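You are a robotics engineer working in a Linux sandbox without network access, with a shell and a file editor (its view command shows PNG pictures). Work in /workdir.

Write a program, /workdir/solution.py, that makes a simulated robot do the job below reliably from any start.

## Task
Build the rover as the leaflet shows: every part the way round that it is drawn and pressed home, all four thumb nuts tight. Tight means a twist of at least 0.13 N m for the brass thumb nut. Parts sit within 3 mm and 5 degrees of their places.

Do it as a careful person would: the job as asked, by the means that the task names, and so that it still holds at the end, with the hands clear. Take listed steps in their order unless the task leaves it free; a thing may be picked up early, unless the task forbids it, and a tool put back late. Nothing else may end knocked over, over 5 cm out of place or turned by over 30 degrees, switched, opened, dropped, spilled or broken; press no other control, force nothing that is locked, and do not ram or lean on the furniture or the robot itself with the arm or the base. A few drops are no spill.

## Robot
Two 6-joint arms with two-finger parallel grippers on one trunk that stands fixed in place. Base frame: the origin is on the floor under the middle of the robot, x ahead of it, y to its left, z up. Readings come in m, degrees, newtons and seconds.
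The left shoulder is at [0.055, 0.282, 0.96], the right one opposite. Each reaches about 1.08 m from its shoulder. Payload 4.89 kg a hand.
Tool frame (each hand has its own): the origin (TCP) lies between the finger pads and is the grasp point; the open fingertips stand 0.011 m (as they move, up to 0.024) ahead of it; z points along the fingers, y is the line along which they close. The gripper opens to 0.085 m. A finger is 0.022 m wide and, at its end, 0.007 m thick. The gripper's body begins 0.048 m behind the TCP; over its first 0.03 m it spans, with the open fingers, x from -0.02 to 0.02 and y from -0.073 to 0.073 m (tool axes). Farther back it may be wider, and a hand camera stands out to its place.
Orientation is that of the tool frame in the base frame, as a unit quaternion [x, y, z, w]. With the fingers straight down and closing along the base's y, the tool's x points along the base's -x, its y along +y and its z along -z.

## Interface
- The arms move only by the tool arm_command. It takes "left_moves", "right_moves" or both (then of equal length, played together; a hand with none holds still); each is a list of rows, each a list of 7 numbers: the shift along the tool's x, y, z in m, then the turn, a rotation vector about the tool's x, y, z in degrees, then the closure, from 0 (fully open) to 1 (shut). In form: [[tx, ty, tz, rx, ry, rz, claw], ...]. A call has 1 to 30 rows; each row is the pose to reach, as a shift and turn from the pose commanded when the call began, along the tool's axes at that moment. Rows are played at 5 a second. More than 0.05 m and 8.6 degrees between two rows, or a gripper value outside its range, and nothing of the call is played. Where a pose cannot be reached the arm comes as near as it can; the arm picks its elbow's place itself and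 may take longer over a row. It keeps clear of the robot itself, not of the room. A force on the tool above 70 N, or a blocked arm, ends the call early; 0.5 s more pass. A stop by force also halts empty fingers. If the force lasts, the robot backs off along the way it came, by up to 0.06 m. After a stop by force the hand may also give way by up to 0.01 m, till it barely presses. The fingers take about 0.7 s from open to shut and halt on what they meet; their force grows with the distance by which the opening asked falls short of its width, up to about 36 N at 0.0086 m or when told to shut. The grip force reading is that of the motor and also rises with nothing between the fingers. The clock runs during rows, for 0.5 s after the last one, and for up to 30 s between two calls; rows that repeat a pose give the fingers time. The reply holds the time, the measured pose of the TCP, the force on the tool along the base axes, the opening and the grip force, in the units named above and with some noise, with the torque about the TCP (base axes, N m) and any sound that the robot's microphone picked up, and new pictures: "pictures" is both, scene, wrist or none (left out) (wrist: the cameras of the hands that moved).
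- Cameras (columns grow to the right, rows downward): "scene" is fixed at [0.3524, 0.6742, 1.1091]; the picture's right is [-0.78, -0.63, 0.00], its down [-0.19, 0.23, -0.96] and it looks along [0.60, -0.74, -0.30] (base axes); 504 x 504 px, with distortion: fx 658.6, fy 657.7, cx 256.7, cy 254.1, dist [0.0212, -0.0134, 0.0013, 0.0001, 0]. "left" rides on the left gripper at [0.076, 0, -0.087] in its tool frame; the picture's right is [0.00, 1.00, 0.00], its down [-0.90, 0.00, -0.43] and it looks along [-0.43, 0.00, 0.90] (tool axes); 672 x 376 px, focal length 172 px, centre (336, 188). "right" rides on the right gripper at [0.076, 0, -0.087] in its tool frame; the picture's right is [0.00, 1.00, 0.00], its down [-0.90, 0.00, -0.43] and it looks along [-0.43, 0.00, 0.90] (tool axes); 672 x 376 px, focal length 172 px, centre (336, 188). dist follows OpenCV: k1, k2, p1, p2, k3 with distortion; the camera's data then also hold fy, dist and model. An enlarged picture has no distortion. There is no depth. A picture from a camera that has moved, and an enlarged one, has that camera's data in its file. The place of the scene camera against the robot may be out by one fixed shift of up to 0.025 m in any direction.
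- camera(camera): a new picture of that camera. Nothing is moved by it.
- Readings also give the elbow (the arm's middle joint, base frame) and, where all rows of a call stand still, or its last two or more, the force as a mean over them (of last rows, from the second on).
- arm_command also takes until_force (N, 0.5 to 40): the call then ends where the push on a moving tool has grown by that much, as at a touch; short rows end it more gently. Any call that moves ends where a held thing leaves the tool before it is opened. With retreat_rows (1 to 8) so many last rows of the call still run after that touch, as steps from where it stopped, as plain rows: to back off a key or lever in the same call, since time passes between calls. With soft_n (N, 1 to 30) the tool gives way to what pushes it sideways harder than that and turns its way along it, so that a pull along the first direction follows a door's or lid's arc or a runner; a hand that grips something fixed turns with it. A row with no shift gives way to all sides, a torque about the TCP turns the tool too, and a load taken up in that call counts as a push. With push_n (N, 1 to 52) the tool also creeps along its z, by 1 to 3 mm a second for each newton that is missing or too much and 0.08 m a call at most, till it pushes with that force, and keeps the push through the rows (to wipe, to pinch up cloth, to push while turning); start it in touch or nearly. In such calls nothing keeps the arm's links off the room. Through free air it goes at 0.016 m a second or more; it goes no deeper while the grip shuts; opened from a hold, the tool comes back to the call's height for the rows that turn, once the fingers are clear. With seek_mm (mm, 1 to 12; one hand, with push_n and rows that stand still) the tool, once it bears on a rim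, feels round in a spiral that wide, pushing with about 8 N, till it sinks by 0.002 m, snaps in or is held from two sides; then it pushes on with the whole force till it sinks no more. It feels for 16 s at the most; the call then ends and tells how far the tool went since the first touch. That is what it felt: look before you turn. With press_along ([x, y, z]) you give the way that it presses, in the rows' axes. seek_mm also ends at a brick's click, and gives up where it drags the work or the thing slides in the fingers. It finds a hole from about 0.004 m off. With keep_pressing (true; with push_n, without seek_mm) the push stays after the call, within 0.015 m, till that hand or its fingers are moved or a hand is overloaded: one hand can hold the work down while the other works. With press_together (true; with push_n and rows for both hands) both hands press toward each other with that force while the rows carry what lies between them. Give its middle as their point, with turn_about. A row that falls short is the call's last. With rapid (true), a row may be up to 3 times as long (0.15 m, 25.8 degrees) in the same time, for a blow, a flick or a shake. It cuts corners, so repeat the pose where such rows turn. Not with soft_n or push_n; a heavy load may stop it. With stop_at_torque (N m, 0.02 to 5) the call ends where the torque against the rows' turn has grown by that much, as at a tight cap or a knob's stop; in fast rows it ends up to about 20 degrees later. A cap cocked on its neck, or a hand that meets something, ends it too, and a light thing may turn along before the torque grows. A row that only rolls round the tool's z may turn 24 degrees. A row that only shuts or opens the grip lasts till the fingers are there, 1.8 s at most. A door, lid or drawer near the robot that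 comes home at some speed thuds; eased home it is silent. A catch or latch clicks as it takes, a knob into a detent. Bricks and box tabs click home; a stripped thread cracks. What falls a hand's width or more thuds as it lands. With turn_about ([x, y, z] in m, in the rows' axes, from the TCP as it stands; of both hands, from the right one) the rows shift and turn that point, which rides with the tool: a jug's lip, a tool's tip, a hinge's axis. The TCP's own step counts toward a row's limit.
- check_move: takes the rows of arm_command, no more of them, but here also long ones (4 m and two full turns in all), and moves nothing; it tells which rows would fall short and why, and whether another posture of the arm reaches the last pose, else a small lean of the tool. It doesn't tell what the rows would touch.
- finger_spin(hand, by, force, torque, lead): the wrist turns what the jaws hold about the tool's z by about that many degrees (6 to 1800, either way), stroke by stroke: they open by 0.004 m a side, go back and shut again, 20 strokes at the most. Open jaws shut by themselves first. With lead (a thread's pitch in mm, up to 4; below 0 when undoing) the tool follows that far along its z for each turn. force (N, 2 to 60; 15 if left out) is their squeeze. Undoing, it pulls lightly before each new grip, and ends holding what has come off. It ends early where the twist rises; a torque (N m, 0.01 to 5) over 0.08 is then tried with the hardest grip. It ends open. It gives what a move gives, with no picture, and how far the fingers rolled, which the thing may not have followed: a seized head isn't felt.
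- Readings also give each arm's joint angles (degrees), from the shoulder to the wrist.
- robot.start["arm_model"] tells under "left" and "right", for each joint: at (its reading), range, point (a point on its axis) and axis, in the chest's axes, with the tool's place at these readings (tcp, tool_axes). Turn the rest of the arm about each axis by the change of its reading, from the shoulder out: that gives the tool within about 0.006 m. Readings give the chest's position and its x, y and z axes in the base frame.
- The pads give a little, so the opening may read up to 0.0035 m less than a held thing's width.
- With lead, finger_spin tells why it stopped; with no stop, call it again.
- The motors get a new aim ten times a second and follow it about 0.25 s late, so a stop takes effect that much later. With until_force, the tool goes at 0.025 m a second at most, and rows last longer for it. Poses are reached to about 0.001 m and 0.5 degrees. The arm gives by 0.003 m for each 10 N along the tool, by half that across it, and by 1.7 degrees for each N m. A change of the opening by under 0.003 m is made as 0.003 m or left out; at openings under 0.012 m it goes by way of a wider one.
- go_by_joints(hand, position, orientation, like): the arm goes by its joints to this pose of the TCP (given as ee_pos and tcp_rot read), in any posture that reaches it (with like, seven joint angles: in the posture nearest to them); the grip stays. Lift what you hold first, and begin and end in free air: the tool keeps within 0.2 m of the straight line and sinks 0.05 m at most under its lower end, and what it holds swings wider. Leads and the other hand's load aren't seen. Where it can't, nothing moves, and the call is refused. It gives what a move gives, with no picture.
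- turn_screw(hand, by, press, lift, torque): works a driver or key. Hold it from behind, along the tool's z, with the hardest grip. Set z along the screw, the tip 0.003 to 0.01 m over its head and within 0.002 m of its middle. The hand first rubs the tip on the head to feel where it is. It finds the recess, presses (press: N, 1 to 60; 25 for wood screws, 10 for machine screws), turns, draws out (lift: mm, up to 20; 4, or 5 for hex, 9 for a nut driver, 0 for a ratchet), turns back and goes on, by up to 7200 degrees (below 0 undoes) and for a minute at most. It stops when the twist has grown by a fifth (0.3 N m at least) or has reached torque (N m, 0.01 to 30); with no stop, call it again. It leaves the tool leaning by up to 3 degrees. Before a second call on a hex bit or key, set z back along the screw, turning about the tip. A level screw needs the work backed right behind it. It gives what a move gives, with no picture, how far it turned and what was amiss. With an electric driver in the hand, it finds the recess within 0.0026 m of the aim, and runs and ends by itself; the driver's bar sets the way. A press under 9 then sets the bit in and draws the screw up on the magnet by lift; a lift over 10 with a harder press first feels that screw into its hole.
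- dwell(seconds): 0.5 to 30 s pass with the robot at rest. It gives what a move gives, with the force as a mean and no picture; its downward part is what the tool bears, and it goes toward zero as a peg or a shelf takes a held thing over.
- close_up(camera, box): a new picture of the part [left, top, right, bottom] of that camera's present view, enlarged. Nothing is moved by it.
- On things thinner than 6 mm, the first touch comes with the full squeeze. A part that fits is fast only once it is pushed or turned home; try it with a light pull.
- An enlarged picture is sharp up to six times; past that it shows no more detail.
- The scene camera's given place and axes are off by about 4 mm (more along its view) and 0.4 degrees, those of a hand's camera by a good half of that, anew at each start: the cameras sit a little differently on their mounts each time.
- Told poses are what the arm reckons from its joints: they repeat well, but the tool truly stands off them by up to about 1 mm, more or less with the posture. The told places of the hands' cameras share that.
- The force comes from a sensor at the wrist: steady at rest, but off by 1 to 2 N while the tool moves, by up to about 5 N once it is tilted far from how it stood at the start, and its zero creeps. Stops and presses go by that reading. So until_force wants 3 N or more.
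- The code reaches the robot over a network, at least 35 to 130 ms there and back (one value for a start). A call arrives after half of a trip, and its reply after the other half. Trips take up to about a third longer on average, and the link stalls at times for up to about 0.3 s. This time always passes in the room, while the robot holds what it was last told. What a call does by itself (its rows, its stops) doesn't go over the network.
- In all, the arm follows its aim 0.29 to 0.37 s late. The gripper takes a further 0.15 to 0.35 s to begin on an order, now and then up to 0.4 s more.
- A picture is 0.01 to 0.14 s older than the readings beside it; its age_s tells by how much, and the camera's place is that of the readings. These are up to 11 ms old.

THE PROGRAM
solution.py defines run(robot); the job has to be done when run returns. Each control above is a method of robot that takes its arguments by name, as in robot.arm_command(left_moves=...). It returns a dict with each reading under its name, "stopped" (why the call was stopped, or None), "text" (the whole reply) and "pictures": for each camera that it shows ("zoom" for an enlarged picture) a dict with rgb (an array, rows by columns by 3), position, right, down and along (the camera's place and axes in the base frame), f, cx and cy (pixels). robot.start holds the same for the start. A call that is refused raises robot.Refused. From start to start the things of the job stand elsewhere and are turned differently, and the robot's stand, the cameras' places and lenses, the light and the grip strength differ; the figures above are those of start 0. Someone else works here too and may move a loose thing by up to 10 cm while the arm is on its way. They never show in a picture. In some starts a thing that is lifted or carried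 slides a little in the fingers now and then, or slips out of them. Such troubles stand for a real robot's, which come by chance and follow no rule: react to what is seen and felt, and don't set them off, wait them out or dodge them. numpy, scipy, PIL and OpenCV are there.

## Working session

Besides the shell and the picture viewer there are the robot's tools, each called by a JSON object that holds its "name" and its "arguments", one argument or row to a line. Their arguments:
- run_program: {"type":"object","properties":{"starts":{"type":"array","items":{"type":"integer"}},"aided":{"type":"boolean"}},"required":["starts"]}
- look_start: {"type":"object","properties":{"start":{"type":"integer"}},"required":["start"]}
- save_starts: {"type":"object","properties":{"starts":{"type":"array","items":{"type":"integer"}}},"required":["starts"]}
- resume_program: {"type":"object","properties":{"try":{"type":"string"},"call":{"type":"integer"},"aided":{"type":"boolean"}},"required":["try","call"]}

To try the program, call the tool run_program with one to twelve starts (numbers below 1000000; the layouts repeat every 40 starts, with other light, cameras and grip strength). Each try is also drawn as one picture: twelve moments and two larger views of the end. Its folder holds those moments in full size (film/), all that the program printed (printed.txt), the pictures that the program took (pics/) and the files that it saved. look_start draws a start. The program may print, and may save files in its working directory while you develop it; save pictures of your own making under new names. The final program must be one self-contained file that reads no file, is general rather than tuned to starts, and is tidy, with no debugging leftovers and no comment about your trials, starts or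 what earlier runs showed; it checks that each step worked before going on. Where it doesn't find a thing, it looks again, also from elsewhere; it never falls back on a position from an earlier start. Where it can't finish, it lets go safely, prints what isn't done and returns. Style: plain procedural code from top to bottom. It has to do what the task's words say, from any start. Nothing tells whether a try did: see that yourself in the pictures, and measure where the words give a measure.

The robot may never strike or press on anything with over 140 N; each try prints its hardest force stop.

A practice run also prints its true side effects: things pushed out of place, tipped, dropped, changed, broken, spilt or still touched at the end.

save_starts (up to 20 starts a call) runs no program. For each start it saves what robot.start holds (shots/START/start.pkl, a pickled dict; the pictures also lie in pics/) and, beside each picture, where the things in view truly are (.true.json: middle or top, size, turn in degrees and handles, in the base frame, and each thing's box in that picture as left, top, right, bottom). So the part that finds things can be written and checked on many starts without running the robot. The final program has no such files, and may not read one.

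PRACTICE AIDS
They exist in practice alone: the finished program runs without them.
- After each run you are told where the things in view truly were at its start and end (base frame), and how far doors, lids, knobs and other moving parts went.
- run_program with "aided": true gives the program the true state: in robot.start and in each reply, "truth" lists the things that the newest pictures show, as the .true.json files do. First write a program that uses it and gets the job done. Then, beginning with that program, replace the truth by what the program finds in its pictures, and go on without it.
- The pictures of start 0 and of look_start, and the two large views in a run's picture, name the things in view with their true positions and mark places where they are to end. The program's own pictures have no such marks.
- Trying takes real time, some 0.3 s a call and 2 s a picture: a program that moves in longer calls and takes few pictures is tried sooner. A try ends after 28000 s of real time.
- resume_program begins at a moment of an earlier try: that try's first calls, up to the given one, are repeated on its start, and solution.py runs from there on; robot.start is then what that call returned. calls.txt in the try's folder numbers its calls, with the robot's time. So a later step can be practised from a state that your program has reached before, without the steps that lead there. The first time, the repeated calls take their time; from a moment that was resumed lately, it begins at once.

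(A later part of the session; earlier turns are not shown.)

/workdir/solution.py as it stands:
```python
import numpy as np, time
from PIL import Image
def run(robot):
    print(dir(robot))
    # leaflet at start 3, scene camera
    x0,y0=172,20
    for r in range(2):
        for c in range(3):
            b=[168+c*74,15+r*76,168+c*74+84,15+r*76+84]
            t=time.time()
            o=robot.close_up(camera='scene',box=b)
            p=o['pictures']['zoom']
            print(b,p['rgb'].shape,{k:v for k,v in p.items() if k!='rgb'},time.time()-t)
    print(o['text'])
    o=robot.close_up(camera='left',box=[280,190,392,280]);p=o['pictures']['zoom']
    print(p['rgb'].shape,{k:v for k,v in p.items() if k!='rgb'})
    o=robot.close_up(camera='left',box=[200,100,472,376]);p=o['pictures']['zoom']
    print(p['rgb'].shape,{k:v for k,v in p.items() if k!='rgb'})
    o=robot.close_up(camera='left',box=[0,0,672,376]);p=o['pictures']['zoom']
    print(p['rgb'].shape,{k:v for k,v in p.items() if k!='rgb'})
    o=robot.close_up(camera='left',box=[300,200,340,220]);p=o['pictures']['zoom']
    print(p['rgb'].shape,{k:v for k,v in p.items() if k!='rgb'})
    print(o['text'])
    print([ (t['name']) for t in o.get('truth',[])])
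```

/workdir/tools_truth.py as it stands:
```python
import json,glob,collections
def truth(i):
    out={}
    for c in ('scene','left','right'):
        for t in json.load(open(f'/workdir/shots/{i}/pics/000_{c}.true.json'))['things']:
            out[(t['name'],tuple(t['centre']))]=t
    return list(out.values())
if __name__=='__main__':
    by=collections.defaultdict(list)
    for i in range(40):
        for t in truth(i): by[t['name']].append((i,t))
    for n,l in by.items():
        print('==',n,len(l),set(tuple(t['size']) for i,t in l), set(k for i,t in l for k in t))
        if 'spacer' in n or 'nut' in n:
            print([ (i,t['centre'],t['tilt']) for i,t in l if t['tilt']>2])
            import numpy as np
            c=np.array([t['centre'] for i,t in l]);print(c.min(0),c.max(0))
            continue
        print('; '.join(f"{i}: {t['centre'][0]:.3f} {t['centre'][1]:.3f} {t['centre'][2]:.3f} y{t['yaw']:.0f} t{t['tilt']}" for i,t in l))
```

{"name": "run_program", "arguments": {
  "starts": [3],
  "aided": true
}}

```text
start 3: the program ran to its end; ended at 1 s after 10 calls; force stops 0; side effects: none; picture: runs/003_start3/film.png
truly, at the start (base frame, m): rover chassis middle [0.777, 0.023, 0.767], turned -77.0 degrees; orange nine volt battery middle [0.763, 0.377, 0.753], turned -78.0 degrees; white spacer middle [0.821, 0.27, 0.759], turned 125.0 degrees; white spacer middle [0.985, 0.243, 0.754], turned 73.0 degrees; white spacer middle [0.925, 0.253, 0.759], turned -139.0 degrees; white spacer middle [0.738, 0.434, 0.759], turned -96.0 degrees; teal deck middle [0.905, 0.356, 0.764], turned 1.0 degrees; red-ended gear motor middle [0.756, 0.268, 0.756], turned -89.0 degrees; rover wheel middle [0.755, 0.324, 0.773],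 turned -91.0 degrees; blue-ended gear motor middle [0.757, -0.102, 0.756], turned -90.0 degrees; rover wheel middle [0.757, -0.158, 0.773], turned -89.0 degrees; red bumper middle [0.84, -0.135, 0.756], turned -90.0 degrees; brass thumb nut middle [0.919, -0.121, 0.75], turned 126.0 degrees; brass thumb nut middle [0.887, -0.154, 0.75], turned -90.0 degrees; brass thumb nut middle [0.887, -0.206, 0.75], turned -90.0 degrees; brass thumb nut middle [0.857, -0.299, 0.748], turned 176.0 degrees
truly, at the end (base frame, m): rover chassis middle [0.777, 0.023, 0.767], turned -77.0 degrees; orange nine volt battery middle [0.763, 0.377, 0.753], turned -78.0 degrees; white spacer middle [0.821, 0.27, 0.759], turned 125.0 degrees; white spacer middle [0.985, 0.243, 0.754], turned 73.0 degrees; white spacer middle [0.925, 0.253, 0.759], turned -139.0 degrees; white spacer middle [0.738, 0.434, 0.759], turned -96.0 degrees; teal deck middle [0.905, 0.356, 0.764], turned 1.0 degrees; red-ended gear motor middle [0.756, 0.268, 0.756], turned -89.0 degrees; rover wheel middle [0.755, 0.324, 0.773], turned -91.0 degrees; blue-ended gear motor middle [0.757, -0.102, 0.756], turned -90.0 degrees; rover wheel middle [0.757, -0.158, 0.773], turned -89.0 degrees; red bumper middle [0.84, -0.135, 0.756], turned -90.0 degrees; brass thumb nut middle [0.919, -0.121, 0.75], turned 126.0 degrees; brass thumb nut middle [0.887, -0.154, 0.75], turned -90.0 degrees; brass thumb nut middle [0.887, -0.206, 0.75], turned -90.0 degrees; brass thumb nut middle [0.857, -0.299, 0.748], turned 176.0 degrees
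 3) {'position': array([0.4465, 0.1441, 1.7113]), 'right': array([-0.0622, -0.9981,  0.    ]), 'down': array([-0.9313,  0.0581, -0.3596]), 'along': array([ 0.3589, -0.0224, -0.9331]), 'f': 2992.7, 'cx': -355.2, 'cy': 1435.5, 'age_s': 0.138} 0.5880963802337646
[168, 91, 252, 175] (504, 504, 3) {'position': array([0.4465, 0.1441, 1.7113]), 'right': array([-0.0622, -0.9981,  0.    ]), 'down': array([-0.9313,  0.0581, -0.3596]), 'along': array([ 0.3589, -0.0224, -0.9331]), 'f': 2987.0, 'cx': 532.0, 'cy': 979.0, 'age_s': 0.128} 0.584827184677124
[242, 91, 326, 175] (504, 504, 3) {'position': array([0.4465, 0.1441, 1.7113]), 'right': array([-0.0622, -0.9981,  0.    ]), 'down': array([-0.9313,  0.0581, -0.3596]), 'along': array([ 0.3589, -0.0224, -0.9331]), 'f': 2987.0, 'cx': 88.1, 'cy': 979.0, 'age_s': 0.137} 0.559798002243042
[316, 91, 400, 175] (504, 504, 3) {'position': array([0.4465, 0.1441, 1.7113]), 'right': array([-0.0622, -0.9981,  0.    ]), 'down': array([-0.9313,  0.0581, -0.3596]), 'along': array([ 0.3589, -0.0224, -0.9331]), 'f': 2987.0, 'cx': -355.0, 'cy': 978.6, 'age_s': 0.137} 0.5596950054168701
6.00 times; it has an f, cx and cy of its own
(376, 672, 3) {'position': array([0.5751, 0.4027, 1.1669]), 'right': array([-1.4e-03,  1.0e+00,  5.0e-04]), 'down': array([0.9022, 0.0011, 0.4313]), 'along': array([ 0.4313,  0.001 , -0.9022]), 'f': 717.0, 'cx': 336.0, 'cy': -8.4, 'age_s': 0.124}
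(376, 672, 3) {'position': array([0.5751, 0.4027, 1.1669]), 'right': array([-1.4e-03,  1.0e+00,  5.0e-04]), 'down': array([0.9022, 0.0011, 0.4312]), 'along': array([ 0.4312,  0.001 , -0.9022]), 'f': 233.8, 'cx': 336.0, 'cy': 119.9, 'age_s': 0.134}
(376, 672, 3) {'position': array([0.5751, 0.4027, 1.1668]), 'right': array([-1.4e-03,  1.0e+00,  5.0e-04]), 'down': array([0.9022, 0.0011, 0.4312]), 'along': array([ 0.4312,  0.0011, -0.9022]), 'f': 171.6, 'cx': 336.0, 'cy': 188.0, 'age_s': 0.124}
(376, 672, 3) {'position': array([0.5752, 0.4027, 1.1668]), 'right': array([-1.4e-03,  1.0e+00,  5.0e-04]), 'down': array([0.9022, 0.0011, 0.4312]), 'along': array([ 0.4312,  0.0011, -0.9022]), 'f': 2745.9, 'cx': 592.0, 'cy': -164.0, 'age_s': 0.124}
16.00 times; it has an f, cx and cy of its own
['rover chassis', 'orange nine volt battery', 'white spacer', 'white spacer', 'white spacer', 'white spacer', 'teal deck', 'red-ended gear motor', 'rover wheel', 'blue-ended gear motor', 'rover wheel', 'red bumper', 'brass thumb nut', 'brass thumb nut', 'brass thumb nut', 'brass thumb nut']
```

```bash
cd /workdir; ls -R runs/003_start3 | head -60; cat runs/003_start3/calls.txt; head -c 1200 runs/003_start3/printed.txt; python3 -c "
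from PIL import Image
import glob
fs=sorted(glob.glob('runs/003_start3/pics/*zoom.png'))[:6]
W=Image.new('RGB',(504*3,504*2))
for j,f in enumerate(fs): W.paste(Image.open(f),(504*(j%3),504*(j//3)))
W.save('tmp/a.png')"
```

```text
runs/003_start3:
calls.txt
film
film.png
pics
printed.txt
solution.py

runs/003_start3/film:
00_0s.png
01_0s.png
02_0s.png
03_0s.png
04_0s.png
05_0s.png
06_1s.png
07_1s.png
08_1s.png
09_1s.png
10_1s.png
11_1s.png

runs/003_start3/pics:
000_left.json
000_left.png
000_right.json
000_right.png
000_scene.json
000_scene.png
001_zoom.json
001_zoom.png
002_zoom.json
002_zoom.png
003_zoom.json
003_zoom.png
004_zoom.json
004_zoom.png
005_zoom.json
005_zoom.png
006_zoom.json
006_zoom.png
007_zoom.json
007_zoom.png
008_zoom.json
008_zoom.png
009_zoom.json
009_zoom.png
010_zoom.json
010_zoom.png
1 0.1 s close_up
2 0.2 s close_up
3 0.3 s close_up
4 0.4 s close_up
5 0.5 s close_up
6 0.6 s close_up
7 0.7 s close_up
8 0.8 s close_up
9 0.9 s close_up
10 1.0 s close_up
['Refused', '__class__', '__delattr__', '__dict__', '__dir__', '__doc__', '__eq__', '__firstlineno__', '__format__', '__ge__', '__getattr__', '__getattribute__', '__getstate__', '__gt__', '__hash__', '__init__', '__init_subclass__', '__le__', '__lt__', '__module__', '__ne__', '__new__', '__reduce__', '__reduce_ex__', '__repr__', '__setattr__', '__sizeof__', '__static_attributes__', '__str__', '__subclasshook__', '__weakref__', '_answer', '_n', 'start']
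[168, 15, 252, 99] (504, 504, 3) {'position': array([0.4465, 0.1441, 1.7113]), 'right': array([-0.0622, -0.9981,  0.    ]), 'down': array([-0.9313,  0.0581, -0.3596]), 'along': array([ 0.3589, -0.0224, -0.9331]), 'f': 2992.7, 'cx': 532.3, 'cy': 1436.2, 'age_s': 0.138} 0.8051071166992188
[242, 15, 326, 99] (504, 504, 3) {'position': array([0.4465, 0.1441, 1.7113]), 'right': array([-0.0622, -0.9981,  0.    ]), 'down': array([-0.9313,  0.0581, -0.3596]), 'along': array([ 0.3589, -0.0224, -0.9331]), 'f': 2992.7, 'cx': 88.1, 'cy': 1436.2, 'age_s': 0.138} 0.5668010711669922
[316, 15, 400, 99] (504, 504, 3) {'position': array([0.4465, 0.1441, 1.7113]), 'right': array([-0.0622, -0.9981,  0.    ]), 'down': array([-0.9313,  0.0581, -0.3596]), 
```

View /workdir/tmp/a.png

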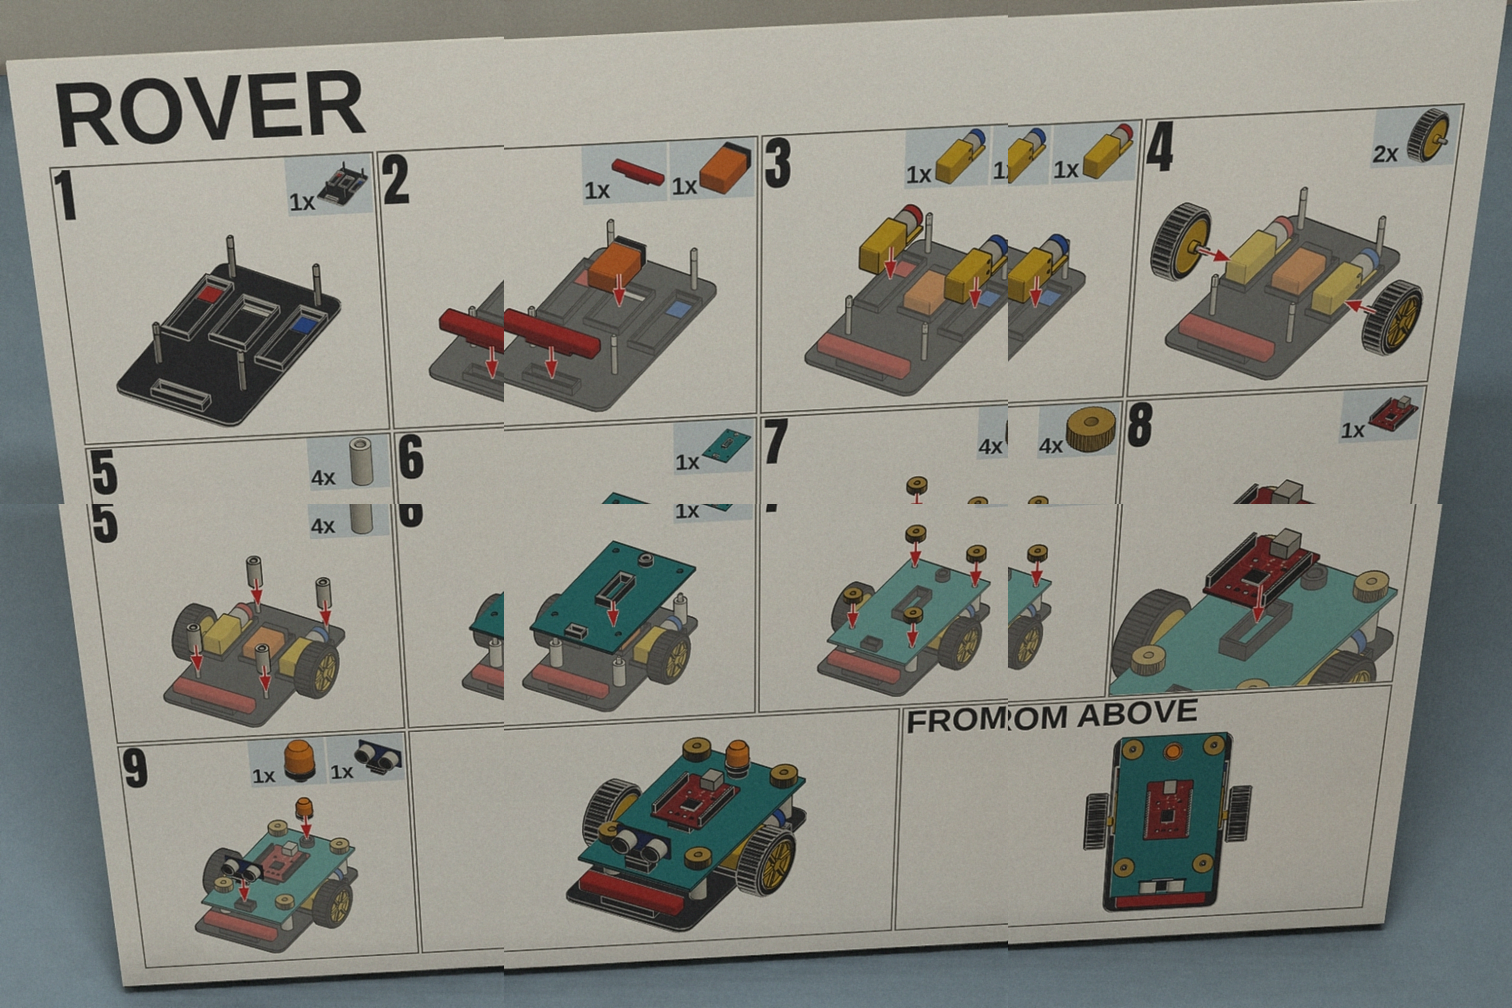

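```bash
cd /workdir; mkdir -p dev
cat > dev/lib0.py <<'E'
import numpy as np, time, pickle
from scipy.spatial.transform import Rotation as Rot
S={}
def init(robot):
    S['robot']=robot; S['o']=robot.start
    for h in ('left','right'):
        S[h]=dict(p=np.array(robot.start[h+'_ee_pos']),R=Rot.from_quat(robot.start[h+'_tcp_rot']).as_matrix(),c=max(0,1-robot.start[h+'_opening']/0.085))
def down(yaw=0,tilt=0,az=0):
    R=Rot.from_euler('z',yaw,degrees=True).as_matrix()@np.diag([-1.,1,-1])
    ax=np.array([np.sin(np.radians(az)),-np.cos(np.radians(az)),0])
    return Rot.from_rotvec(ax*np.radians(tilt)).as_matrix()@R
def rows_to(h,p,R,c,step=0.045,ang=8.0):
    s=S[h]; d=s['R'].T@(np.array(p)-s['p']); rv=np.degrees(Rot.from_matrix(s['R'].T@R).as_rotvec())
    n=int(max(1,np.ceil(np.linalg.norm(d)/step),np.ceil(np.linalg.norm(rv)/ang)))
    return [list(d*k/n)+list(rv*k/n)+[c] for k in range(1,n+1)]
def meas(h,o=None):
    o=o or S['o']
    return np.array(o[h+'_ee_pos']),Rot.from_quat(o[h+'_tcp_rot']).as_matrix()
def move(h,p,R=None,c=None,step=0.045,hold=1,**kw):
    s=S[h]
    R=s['R'] if R is None else R
    c=s['c'] if c is None else c
    rows=rows_to(h,p,R,c,step)
    rows+= [rows[-1]]*hold
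    assert len(rows)<=30
    o=S['robot'].arm_command(**{h+'_moves':rows},pictures='none',**kw)
    S['o']=o
    s['p'],s['R'],s['c']=np.array(p,float),R,c
    mp,mR=meas(h)
    print(h,'move',np.round(p,4),'err mm',np.round((mp-s['p'])*1e3,2),'deg',np.round(np.degrees(Rot.from_matrix(mR@R.T).as_rotvec()),2),'F',o[h+'_wrist_force'],'open',o[h+'_opening'],'stopped',o['stopped'],'t',o['t'])
    return o
def proj(pic,P):
    d=np.array(P)-pic['position']
    z=d@pic['along']
    return np.array([pic['cx']+pic['f']*(d@pic['right'])/z,pic['cy']+pic['f']*(d@pic['down'])/z])
def campic(h):
    p,R=meas(h)
    return dict(position=p+R@[0.076,0,-0.087],right=R@[0,1,0],down=R@[-0.9024,0,-0.4308],along=R@[-0.4308,0,0.9024],f=171.6,cx=336,cy=188)
def zoom(h,P,k):
    u,v=proj(campic(h),P); w,hh=336/k,188/k
    u=np.clip(u,w,672-w); v=np.clip(v,hh,376-hh)
    o=S['robot'].close_up(camera=h,box=[float(u-w),float(v-hh),float(u+w),float(v+hh)])
    return o['pictures']['zoom']
E
cat dev/lib0.py > solution.py; cat >> solution.py <<'E'
def run(robot):
    init(robot)
    o=move('right',[0.85,-0.22,0.93],down(0))
    print(o['text'])
    robot.camera(camera='right')
    for P in [(0.78,-0.3,0.745),(0.9,-0.3,0.745),(0.78,-0.15,0.745),(0.9,-0.15,0.745)]:
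        zoom('right',P,4)
    move('right',[0.86,-0.26,0.86],down(0))
    zoom('right',(0.78,-0.28,0.75),3)
    move('right',[0.85,-0.02,0.90],down(0))
    zoom('right',(0.777,0.023,0.75),3)
    move('right',[0.6,-0.3,1.0],down(0))
    move('left',[0.87,0.33,0.90],down(0))
    zoom('left',(0.77,0.33,0.75),3)
    zoom('left',(0.9,0.35,0.75),3)
    move('left',[0.84,0.03,0.85],down(0))
    o=zoom('left',(0.777,0.023,0.75),1.5)
    print(S['o']['text'])
E
```

```text
(no output)
```

{"name": "run_program", "arguments": {
  "starts": [3]
}}

```text
start 3: the program ran to its end; ended at 14 s after 16 calls; force stops 0; side effects: none; picture: runs/004_start3/film.png
truly, at the start (base frame, m): rover chassis middle [0.777, 0.023, 0.767], turned -77.0 degrees; orange nine volt battery middle [0.763, 0.377, 0.753], turned -78.0 degrees; white spacer middle [0.821, 0.27, 0.759], turned 125.0 degrees; white spacer middle [0.985, 0.243, 0.754], turned 73.0 degrees; white spacer middle [0.925, 0.253, 0.759], turned -139.0 degrees; white spacer middle [0.738, 0.434, 0.759], turned -96.0 degrees; teal deck middle [0.905, 0.356, 0.764], turned 1.0 degrees; red-ended gear motor middle [0.756, 0.268, 0.756], turned -89.0 degrees; rover wheel middle [0.755, 0.324, 0.773], turned -91.0 degrees; blue-ended gear motor middle [0.757, -0.102, 0.756], turned -90.0 degrees; rover wheel middle [0.757, -0.158, 0.773], turned -89.0 degrees; red bumper middle [0.84, -0.135, 0.756], turned -90.0 degrees; brass thumb nut middle [0.919, -0.121, 0.75], turned 126.0 degrees; brass thumb nut middle [0.887, -0.154, 0.75], turned -90.0 degrees; brass thumb nut middle [0.887, -0.206, 0.75], turned -90.0 degrees; brass thumb nut middle [0.857, -0.299, 0.748], turned 176.0 degrees
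truly, at the end (base frame, m): rover chassis middle [0.777, 0.023, 0.767], turned -77.0 degrees; orange nine volt battery middle [0.763, 0.377, 0.753], turned -78.0 degrees; white spacer middle [0.821, 0.27, 0.759], turned 125.0 degrees; white spacer middle [0.985, 0.243, 0.754], turned 73.0 degrees; white spacer middle [0.925, 0.253, 0.759], turned -139.0 degrees; white spacer middle [0.738, 0.434, 0.759], turned -96.0 degrees; teal deck middle [0.905, 0.356, 0.764], turned 1.0 degrees; red-ended gear motor middle [0.756, 0.268, 0.756], turned -89.0 degrees; rover wheel middle [0.755, 0.324, 0.773], turned -91.0 degrees; blue-ended gear motor middle [0.757, -0.102, 0.756], turned -90.0 degrees; rover wheel middle [0.757, -0.158, 0.773], turned -89.0 degrees; red bumper middle [0.84, -0.135, 0.756], turned -90.0 degrees; brass thumb nut middle [0.919, -0.121, 0.75], turned 126.0 degrees; brass thumb nut middle [0.887, -0.154, 0.75], turned -90.0 degrees; brass thumb nut middle [0.887, -0.206, 0.75], turned -90.0 degrees; brass thumb nut middle [0.857, -0.299, 0.748], turned 176.0 degrees
right move [ 0.85 -0.22  0.93] err mm [-0.2 -0.4  0.2] deg [0.   0.11 0.  ] F [-0.4, 0.3, 0.3] open 0.0853 stopped None t 2.0
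t: 2.0
left_ee_pos: [0.6503, 0.403, 1.0805]
left_tcp_rot: [0.0, 1.0, 0.0, 0.0]
left_wrist_force: [0.5, 0.0, 0.0]
left_torque: [0.01, 0.08, 0.0]
left_opening: 0.0853
left_gripper_force: 0.0
left_joint angles: [-11.5, 11.8, 0.0, 86.1, 97.9, 90.0, -11.4]
left_elbow: [0.1459, 0.4299, 1.3761]
right_ee_pos: [0.8498, -0.2204, 0.9302]
right_tcp_rot: [0.0, 1.0, 0.0, -0.001]
right_wrist_force: [-0.4, 0.3, 0.3]
right_torque: [-0.08, -0.05, 0.0]
right_opening: 0.0853
right_gripper_force: 0.0
right_joint angles: [4.7, 48.5, 0.0, 51.8, 100.2, 90.0, 4.7]
right_elbow: [0.377, -0.3871, 1.2421]
right joints allow a turn about the tool's z of: [170.0, -180.0]
chest position: [0.0001, -0.0001, 0.96]
chest axes: [[1.0, 0.0001, 0.0], [-0.0001, 1.0, 0.0], [0.0, 0.0, 1.0]]
right move [ 0.86 -0.26  0.86] err mm [-0.2  0.3  0.2] deg [0. 0. 0.] F [0.0, 0.4, 0.7] open 0.0853 stopped None t 3.9
right move [ 0.85 -0.02  0.9 ] err mm [-0.3 -0.1  0.2] deg [-0.11  0.    0.  ] F [0.5, -0.6, -0.1] open 0.0853 stopped None t 6.1
right move [ 0.6 -0.3  1. ] err mm [-0.3 -0.3  0.2] deg [ 0.   -0.11  0.  ] F [0.2, 0.5, -0.2] open 0.0853 stopped None t 9.0
left move [0.87 0.33 0.9 ] err mm [ 0.2 -0.1  0.2] deg [0. 0. 0.] F [0.4, 0.2, 0.0] open 0.0853 stopped None t 11.4
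left move [0.84 0.03 0.85] err mm [-0.1 -0.4 -0.1] deg [0. 0. 0.] F [-0.1, 0.3, 0.4] open 0.0853 stopped None t 14.0
t: 14.0
left_ee_pos: [0.8399, 0.0296, 0.8499]
left_tcp_rot: [0.0, 1.0, 0.0, 0.0]
left_wrist_force: [-0.1, 0.3, 0.4]
left_torque: [-0.03, -0.01, 0.01]
left_opening: 0.0853
left_gripper_force: 0.0
left_joint angles: [17.8, 62.1, 0.0, 37.7, 99.8, 90.0, 17.8]
left_elbow: [0.4161, 0.2989, 1.1589]
right_ee_pos: [0.5997, -0.3002, 1.0003]
right_tcp_rot: [0.0, 1.0, 0.0, 0.0]
right_wrist_force: [-0.3, 0.2, 0.1]
right_torque: [-0.04, -0.03, -0.01]
right_opening: 0.0853
right_gripper_force: 0.1
right_joint angles: [-1.5, 9.4, 0.0, 101.1, 110.5, 90.0, -1.5]
right_elbow: [0.1288, -0.415, 1.3791]
left joints allow a turn about the tool's z of: [190.0, -150.0]
chest position: [0.0001, -0.0001, 0.96]
chest axes: [[1.0, -0.0001, 0.0], [0.0001, 1.0, -0.0001], [0.0, 0.0001, 1.0]]
```

```bash
cd /workdir; cat > dev/mont.py <<'E'
import sys,glob
from PIL import Image
def mont(fs,out,cols=3,scale=1):
    ims=[Image.open(f).convert('RGB') if isinstance(f,str) else Image.fromarray(f) for f in fs]
    w=max(i.width for i in ims);h=max(i.height for i in ims)
    W=Image.new('RGB',(w*min(cols,len(ims)),h*((len(ims)+cols-1)//cols)))
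    for j,im in enumerate(ims): W.paste(im,(w*(j%cols),h*(j//cols)))
    if scale!=1: W=W.resize((int(W.width*scale),int(W.height*scale)),Image.LANCZOS)
    W.save(out)
if __name__=='__main__':
    mont(sys.argv[3:],'/workdir/tmp/a.png',int(sys.argv[1]),float(sys.argv[2]))
E
python3 dev/mont.py 3 1 $(ls runs/004_start3/pics/*.png | grep -v /000_)
```

```text
(no output)
```

View /workdir/tmp/a.png

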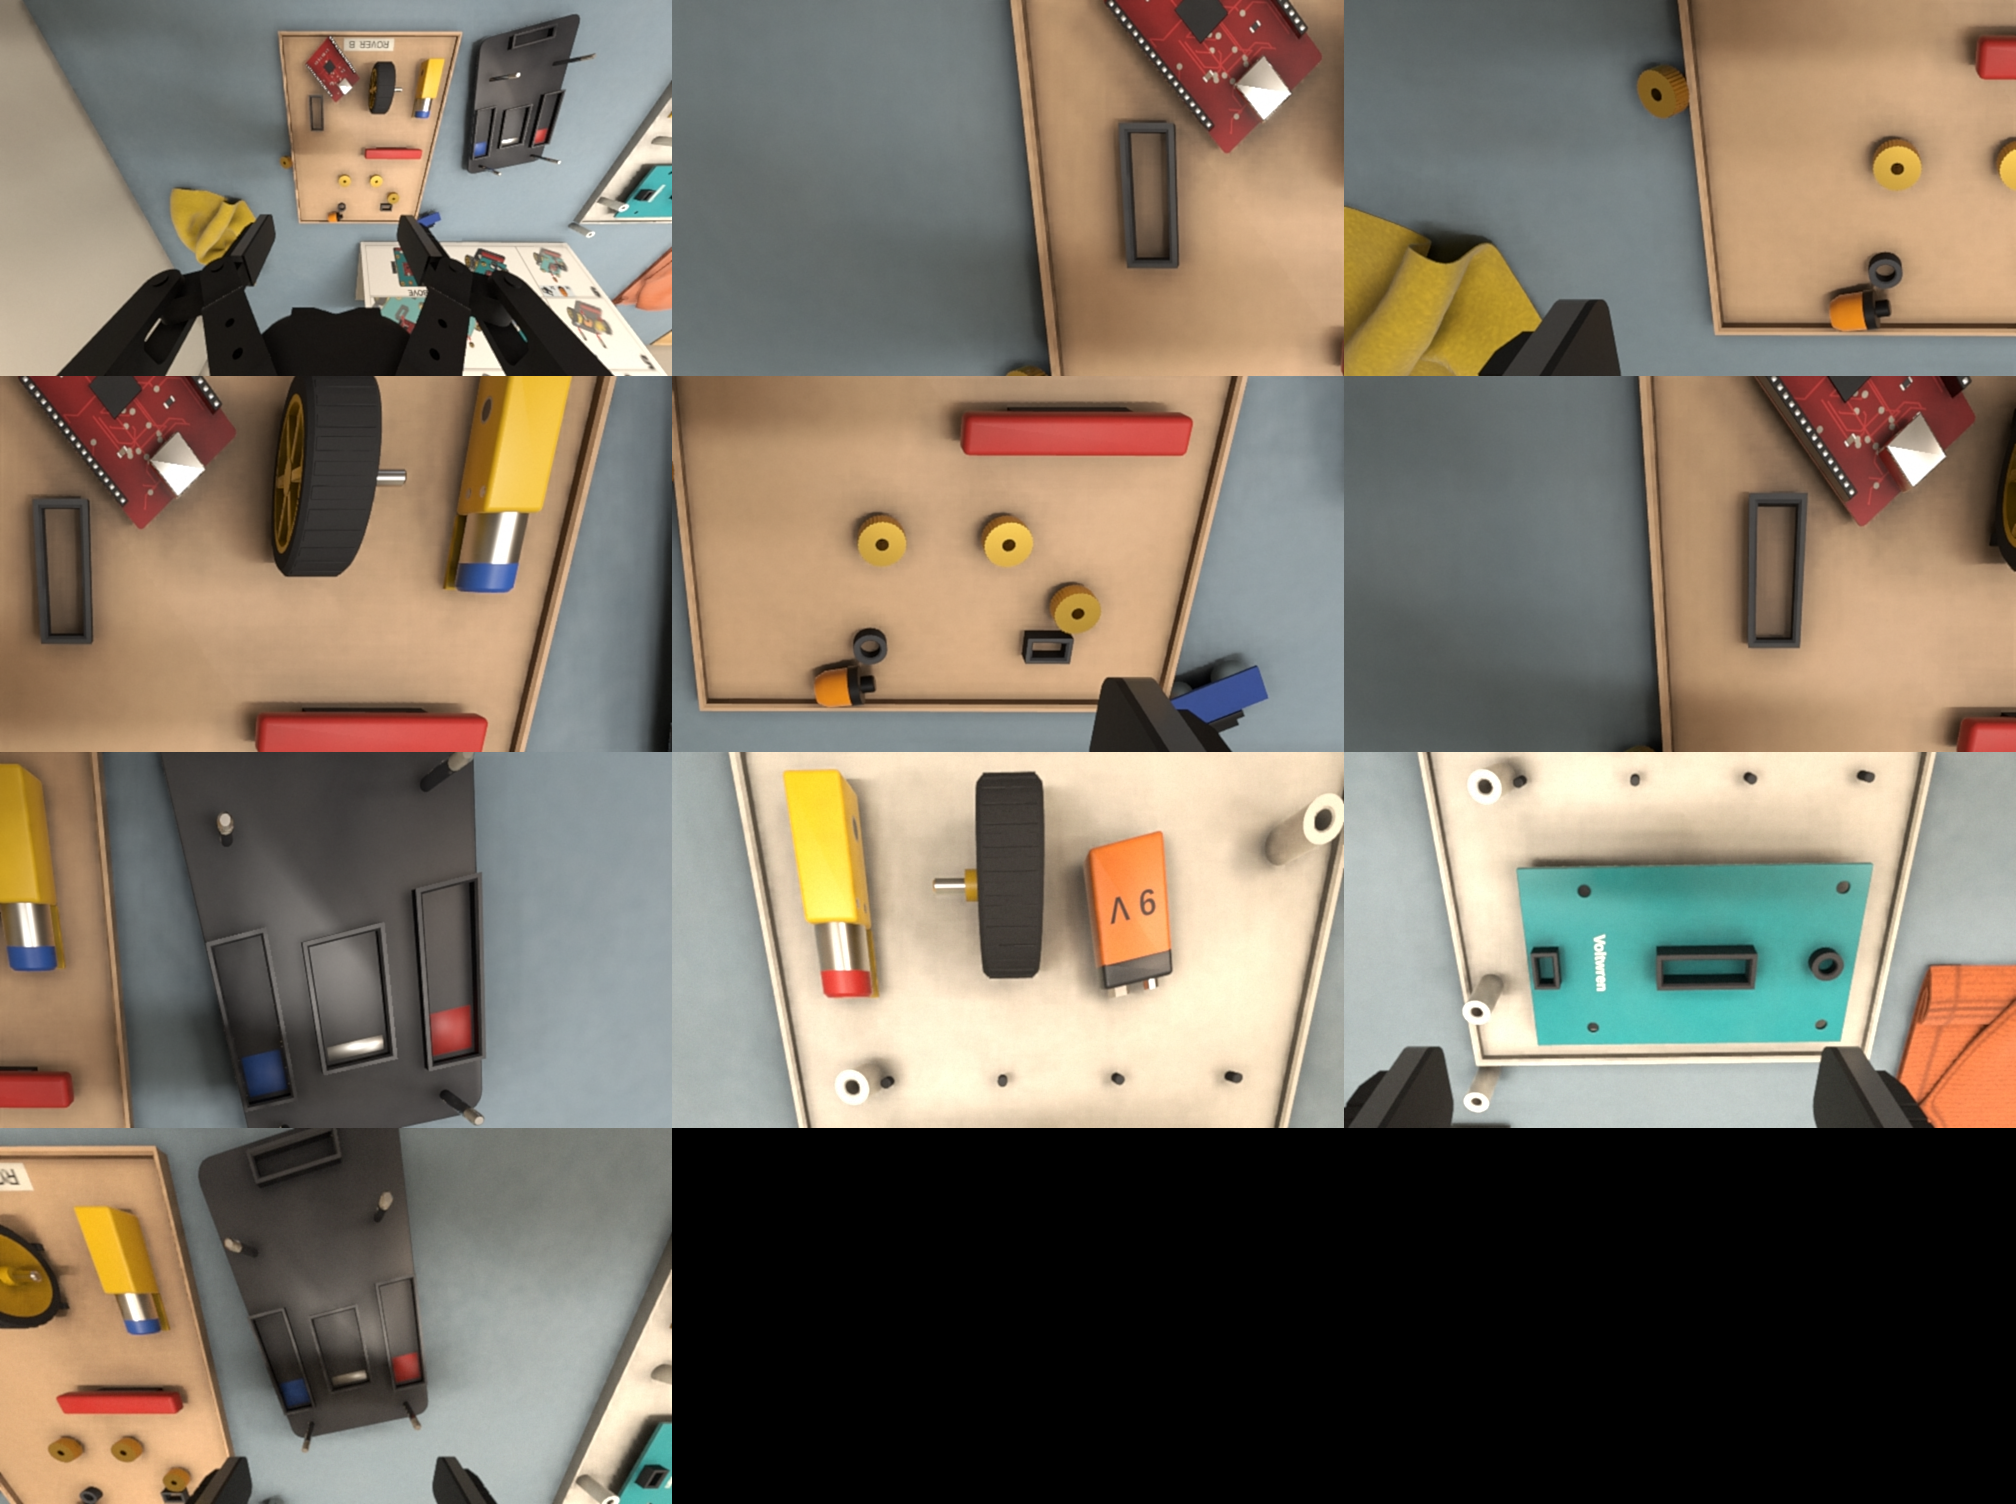

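```bash
cd /workdir; cat >> dev/lib0.py <<'E'
def move2(tg,**kw):
    rows={h:rows_to(h,p,R,S[h]['c']) for h,(p,R) in tg.items()}
    n=max(len(r) for r in rows.values())+1
    o=S['robot'].arm_command(**{h+'_moves':r+[r[-1]]*(n-len(r)) for h,r in rows.items()},pictures='none',**kw)
    S['o']=o
    for h,(p,R) in tg.items():
        S[h]['p'],S[h]['R']=np.array(p,float),R
        print(h,np.round((meas(h)[0]-p)*1e3,1),o['stopped'])
    return o
E
cat dev/lib0.py > solution.py; cat >> solution.py <<'E'
def run(robot):
    init(robot)
    T=robot.start['truth']
    w=sorted([t['centre'] for t in T if t['name']=='rover wheel'],key=lambda c:c[1])
    x=w[0][0]; yr=w[0][1]; yl=yr+0.476
    move2({'right':([x+0.12,yr+0.02,0.97],down(0,10)),'left':([x+0.12,yl+0.03,0.97],down(0,10))})
    tr=[]
    for h in ('right','left'):
        o=robot.camera(camera=h); tr+=o['truth']
        for b in ([112,0,336,125],[336,0,560,125],[112,115,336,240],[336,115,560,240]):
            o=robot.close_up(camera=h,box=b); tr+=o['truth']
    move2({'right':([x+0.15,yr-0.06,0.87],down(0,10)),'left':([x+0.15,yl-0.03,0.90],down(0,10))})
    for h in ('right','left'):
        o=robot.camera(camera=h); tr+=o['truth']
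        o=robot.close_up(camera=h,box=[150,20,522,228]); tr+=o['truth']
    pickle.dump(list({(t['name'],tuple(t['centre'])):t for t in tr}.values()),open('truth.pkl','wb'))
E
```

```text
(no output)
```

{"name": "run_program", "arguments": {
  "starts": [0,1],
  "aided": true
}}

```text
start 0: the program ran to its end; ended at 6 s after 16 calls; force stops 0; side effects: none; picture: runs/005_start0/film.png
truly, at the start (base frame, m): rover chassis middle [0.879, -0.015, 0.767], turned -172.0 degrees; orange nine volt battery middle [0.783, 0.331, 0.753], turned 87.0 degrees; white spacer middle [0.871, 0.236, 0.759], turned 122.0 degrees; white spacer middle [0.842, 0.328, 0.759], turned 159.0 degrees; white spacer middle [0.805, 0.277, 0.759], turned -19.0 degrees; white spacer middle [0.95, 0.143, 0.759], turned -139.0 degrees; teal deck middle [0.957, 0.248, 0.764], turned 0.0 degrees; red-ended gear motor middle [0.807, 0.162, 0.756], turned -90.0 degrees; rover wheel middle [0.807, 0.218, 0.773], turned -93.0 degrees; blue-ended gear motor middle [0.761, -0.077, 0.751], turned 118.0 degrees; rover wheel middle [0.807, -0.258, 0.773], turned -89.0 degrees; red bumper middle [0.864, -0.2, 0.752], turned 15.0 degrees; brass thumb nut middle [0.958, -0.181, 0.751], turned 72.0 degrees; brass thumb nut middle [0.956, -0.251, 0.75], turned -18.0 degrees; brass thumb nut middle [0.771, -0.36, 0.75], turned -12.0 degrees; brass thumb nut middle [0.912, -0.38, 0.751], turned -166.0 degrees
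truly, at the end (base frame, m): rover chassis middle [0.879, -0.015, 0.767], turned -172.0 degrees; orange nine volt battery middle [0.783, 0.331, 0.753], turned 87.0 degrees; white spacer middle [0.871, 0.236, 0.759], turned 122.0 degrees; white spacer middle [0.842, 0.328, 0.759], turned 159.0 degrees; white spacer middle [0.805, 0.277, 0.759], turned -19.0 degrees; white spacer middle [0.95, 0.143, 0.759], turned -139.0 degrees; teal deck middle [0.957, 0.248, 0.764], turned 0.0 degrees; red-ended gear motor middle [0.807, 0.162, 0.756], turned -90.0 degrees; rover wheel middle [0.807, 0.218, 0.773], turned -93.0 degrees; blue-ended gear motor middle [0.761, -0.077, 0.751], turned 118.0 degrees; rover wheel middle [0.807, -0.258, 0.773], turned -89.0 degrees; red bumper middle [0.864, -0.2, 0.752], turned 15.0 degrees; brass thumb nut middle [0.958, -0.181, 0.751], turned 72.0 degrees; brass thumb nut middle [0.956, -0.251, 0.75], turned -18.0 degrees; brass thumb nut middle [0.771, -0.36, 0.75], turned -12.0 degrees; brass thumb nut middle [0.912, -0.38, 0.751], turned -166.0 degrees
right [-0.2  0.3 -0.4] None
left [-0.7  0.3  0.3] None
right [ 0.3  0.4 -0.5] None
left [-0.2  0.4 -0.3] None

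start 1: the program ran to its end; ended at 5 s after 16 calls; force stops 0; side effects: none; picture: runs/005_start1/film.png
truly, at the start (base frame, m): rover chassis middle [0.805, 0.08, 0.767], turned -90.0 degrees; orange nine volt battery middle [0.695, 0.376, 0.753], turned -128.0 degrees; white spacer middle [0.867, 0.433, 0.759], turned 177.0 degrees; white spacer middle [0.746, 0.278, 0.759], turned -155.0 degrees; white spacer middle [0.832, 0.456, 0.754], turned -135.0 degrees; white spacer middle [0.782, 0.345, 0.759], turned -20.0 degrees; teal deck middle [0.863, 0.246, 0.759], turned 175.0 degrees; red-ended gear motor middle [0.682, 0.262, 0.756], turned -118.0 degrees; rover wheel middle [0.707, 0.318, 0.773], turned -92.0 degrees; blue-ended gear motor middle [0.673, 0.05, 0.751], turned 147.0 degrees; rover wheel middle [0.707, -0.158, 0.773], turned -89.0 degrees; red bumper middle [0.697, -0.091, 0.752], turned -5.0 degrees; brass thumb nut middle [0.831, -0.145, 0.75], turned -166.0 degrees; brass thumb nut middle [0.858, -0.042, 0.745], turned -169.0 degrees; brass thumb nut middle [0.742, -0.301, 0.745], turned -33.0 degrees; brass thumb nut middle [0.609, -0.263, 0.745], turned 103.0 degrees
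truly, at the end (base frame, m): rover chassis middle [0.805, 0.08, 0.767], turned -90.0 degrees; orange nine volt battery middle [0.695, 0.376, 0.753], turned -128.0 degrees; white spacer middle [0.867, 0.433, 0.759], turned 177.0 degrees; white spacer middle [0.746, 0.278, 0.759], turned -155.0 degrees; white spacer middle [0.832, 0.456, 0.754], turned -135.0 degrees; white spacer middle [0.782, 0.345, 0.759], turned -20.0 degrees; teal deck middle [0.863, 0.246, 0.759], turned 175.0 degrees; red-ended gear motor middle [0.682, 0.262, 0.756], turned -118.0 degrees; rover wheel middle [0.707, 0.318, 0.773], turned -92.0 degrees; blue-ended gear motor middle [0.673, 0.05, 0.751], turned 147.0 degrees; rover wheel middle [0.707, -0.158, 0.773], turned -89.0 degrees; red bumper middle [0.697, -0.091, 0.752], turned -5.0 degrees; brass thumb nut middle [0.831, -0.145, 0.75], turned -166.0 degrees; brass thumb nut middle [0.858, -0.042, 0.745], turned -169.0 degrees; brass thumb nut middle [0.742, -0.301, 0.745], turned -33.0 degrees; brass thumb nut middle [0.609, -0.263, 0.745], turned 103.0 degrees
right [ 0.  -0.6 -0.5] None
left [-0.6 -0.1  0. ] None
right [-0.2 -0.3 -0.3] None
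left [-0.1 -0.3  0.9] None
```

```bash
cd /workdir; ls runs; ls runs/*_start1; python3 dev/mont.py 3 1 $(ls runs/*_start1/pics/*.png | grep -v /000_); python3 -c "
import pickle,glob
for f in glob.glob('runs/*/truth.pkl')+glob.glob('runs/*/*/truth.pkl'):
    print(f,[t for t in pickle.load(open(f,'rb')) if not any(k in t['name'] for k in ('nut','spacer','wheel','motor','deck','chassis','batt','bump'))])"
```

```text
003_start3
004_start3
005_start0
005_start1
calls.txt
film
film.png
pics
printed.txt
solution.py
truth.pkl
runs/005_start1/truth.pkl []
runs/005_start0/truth.pkl []
```

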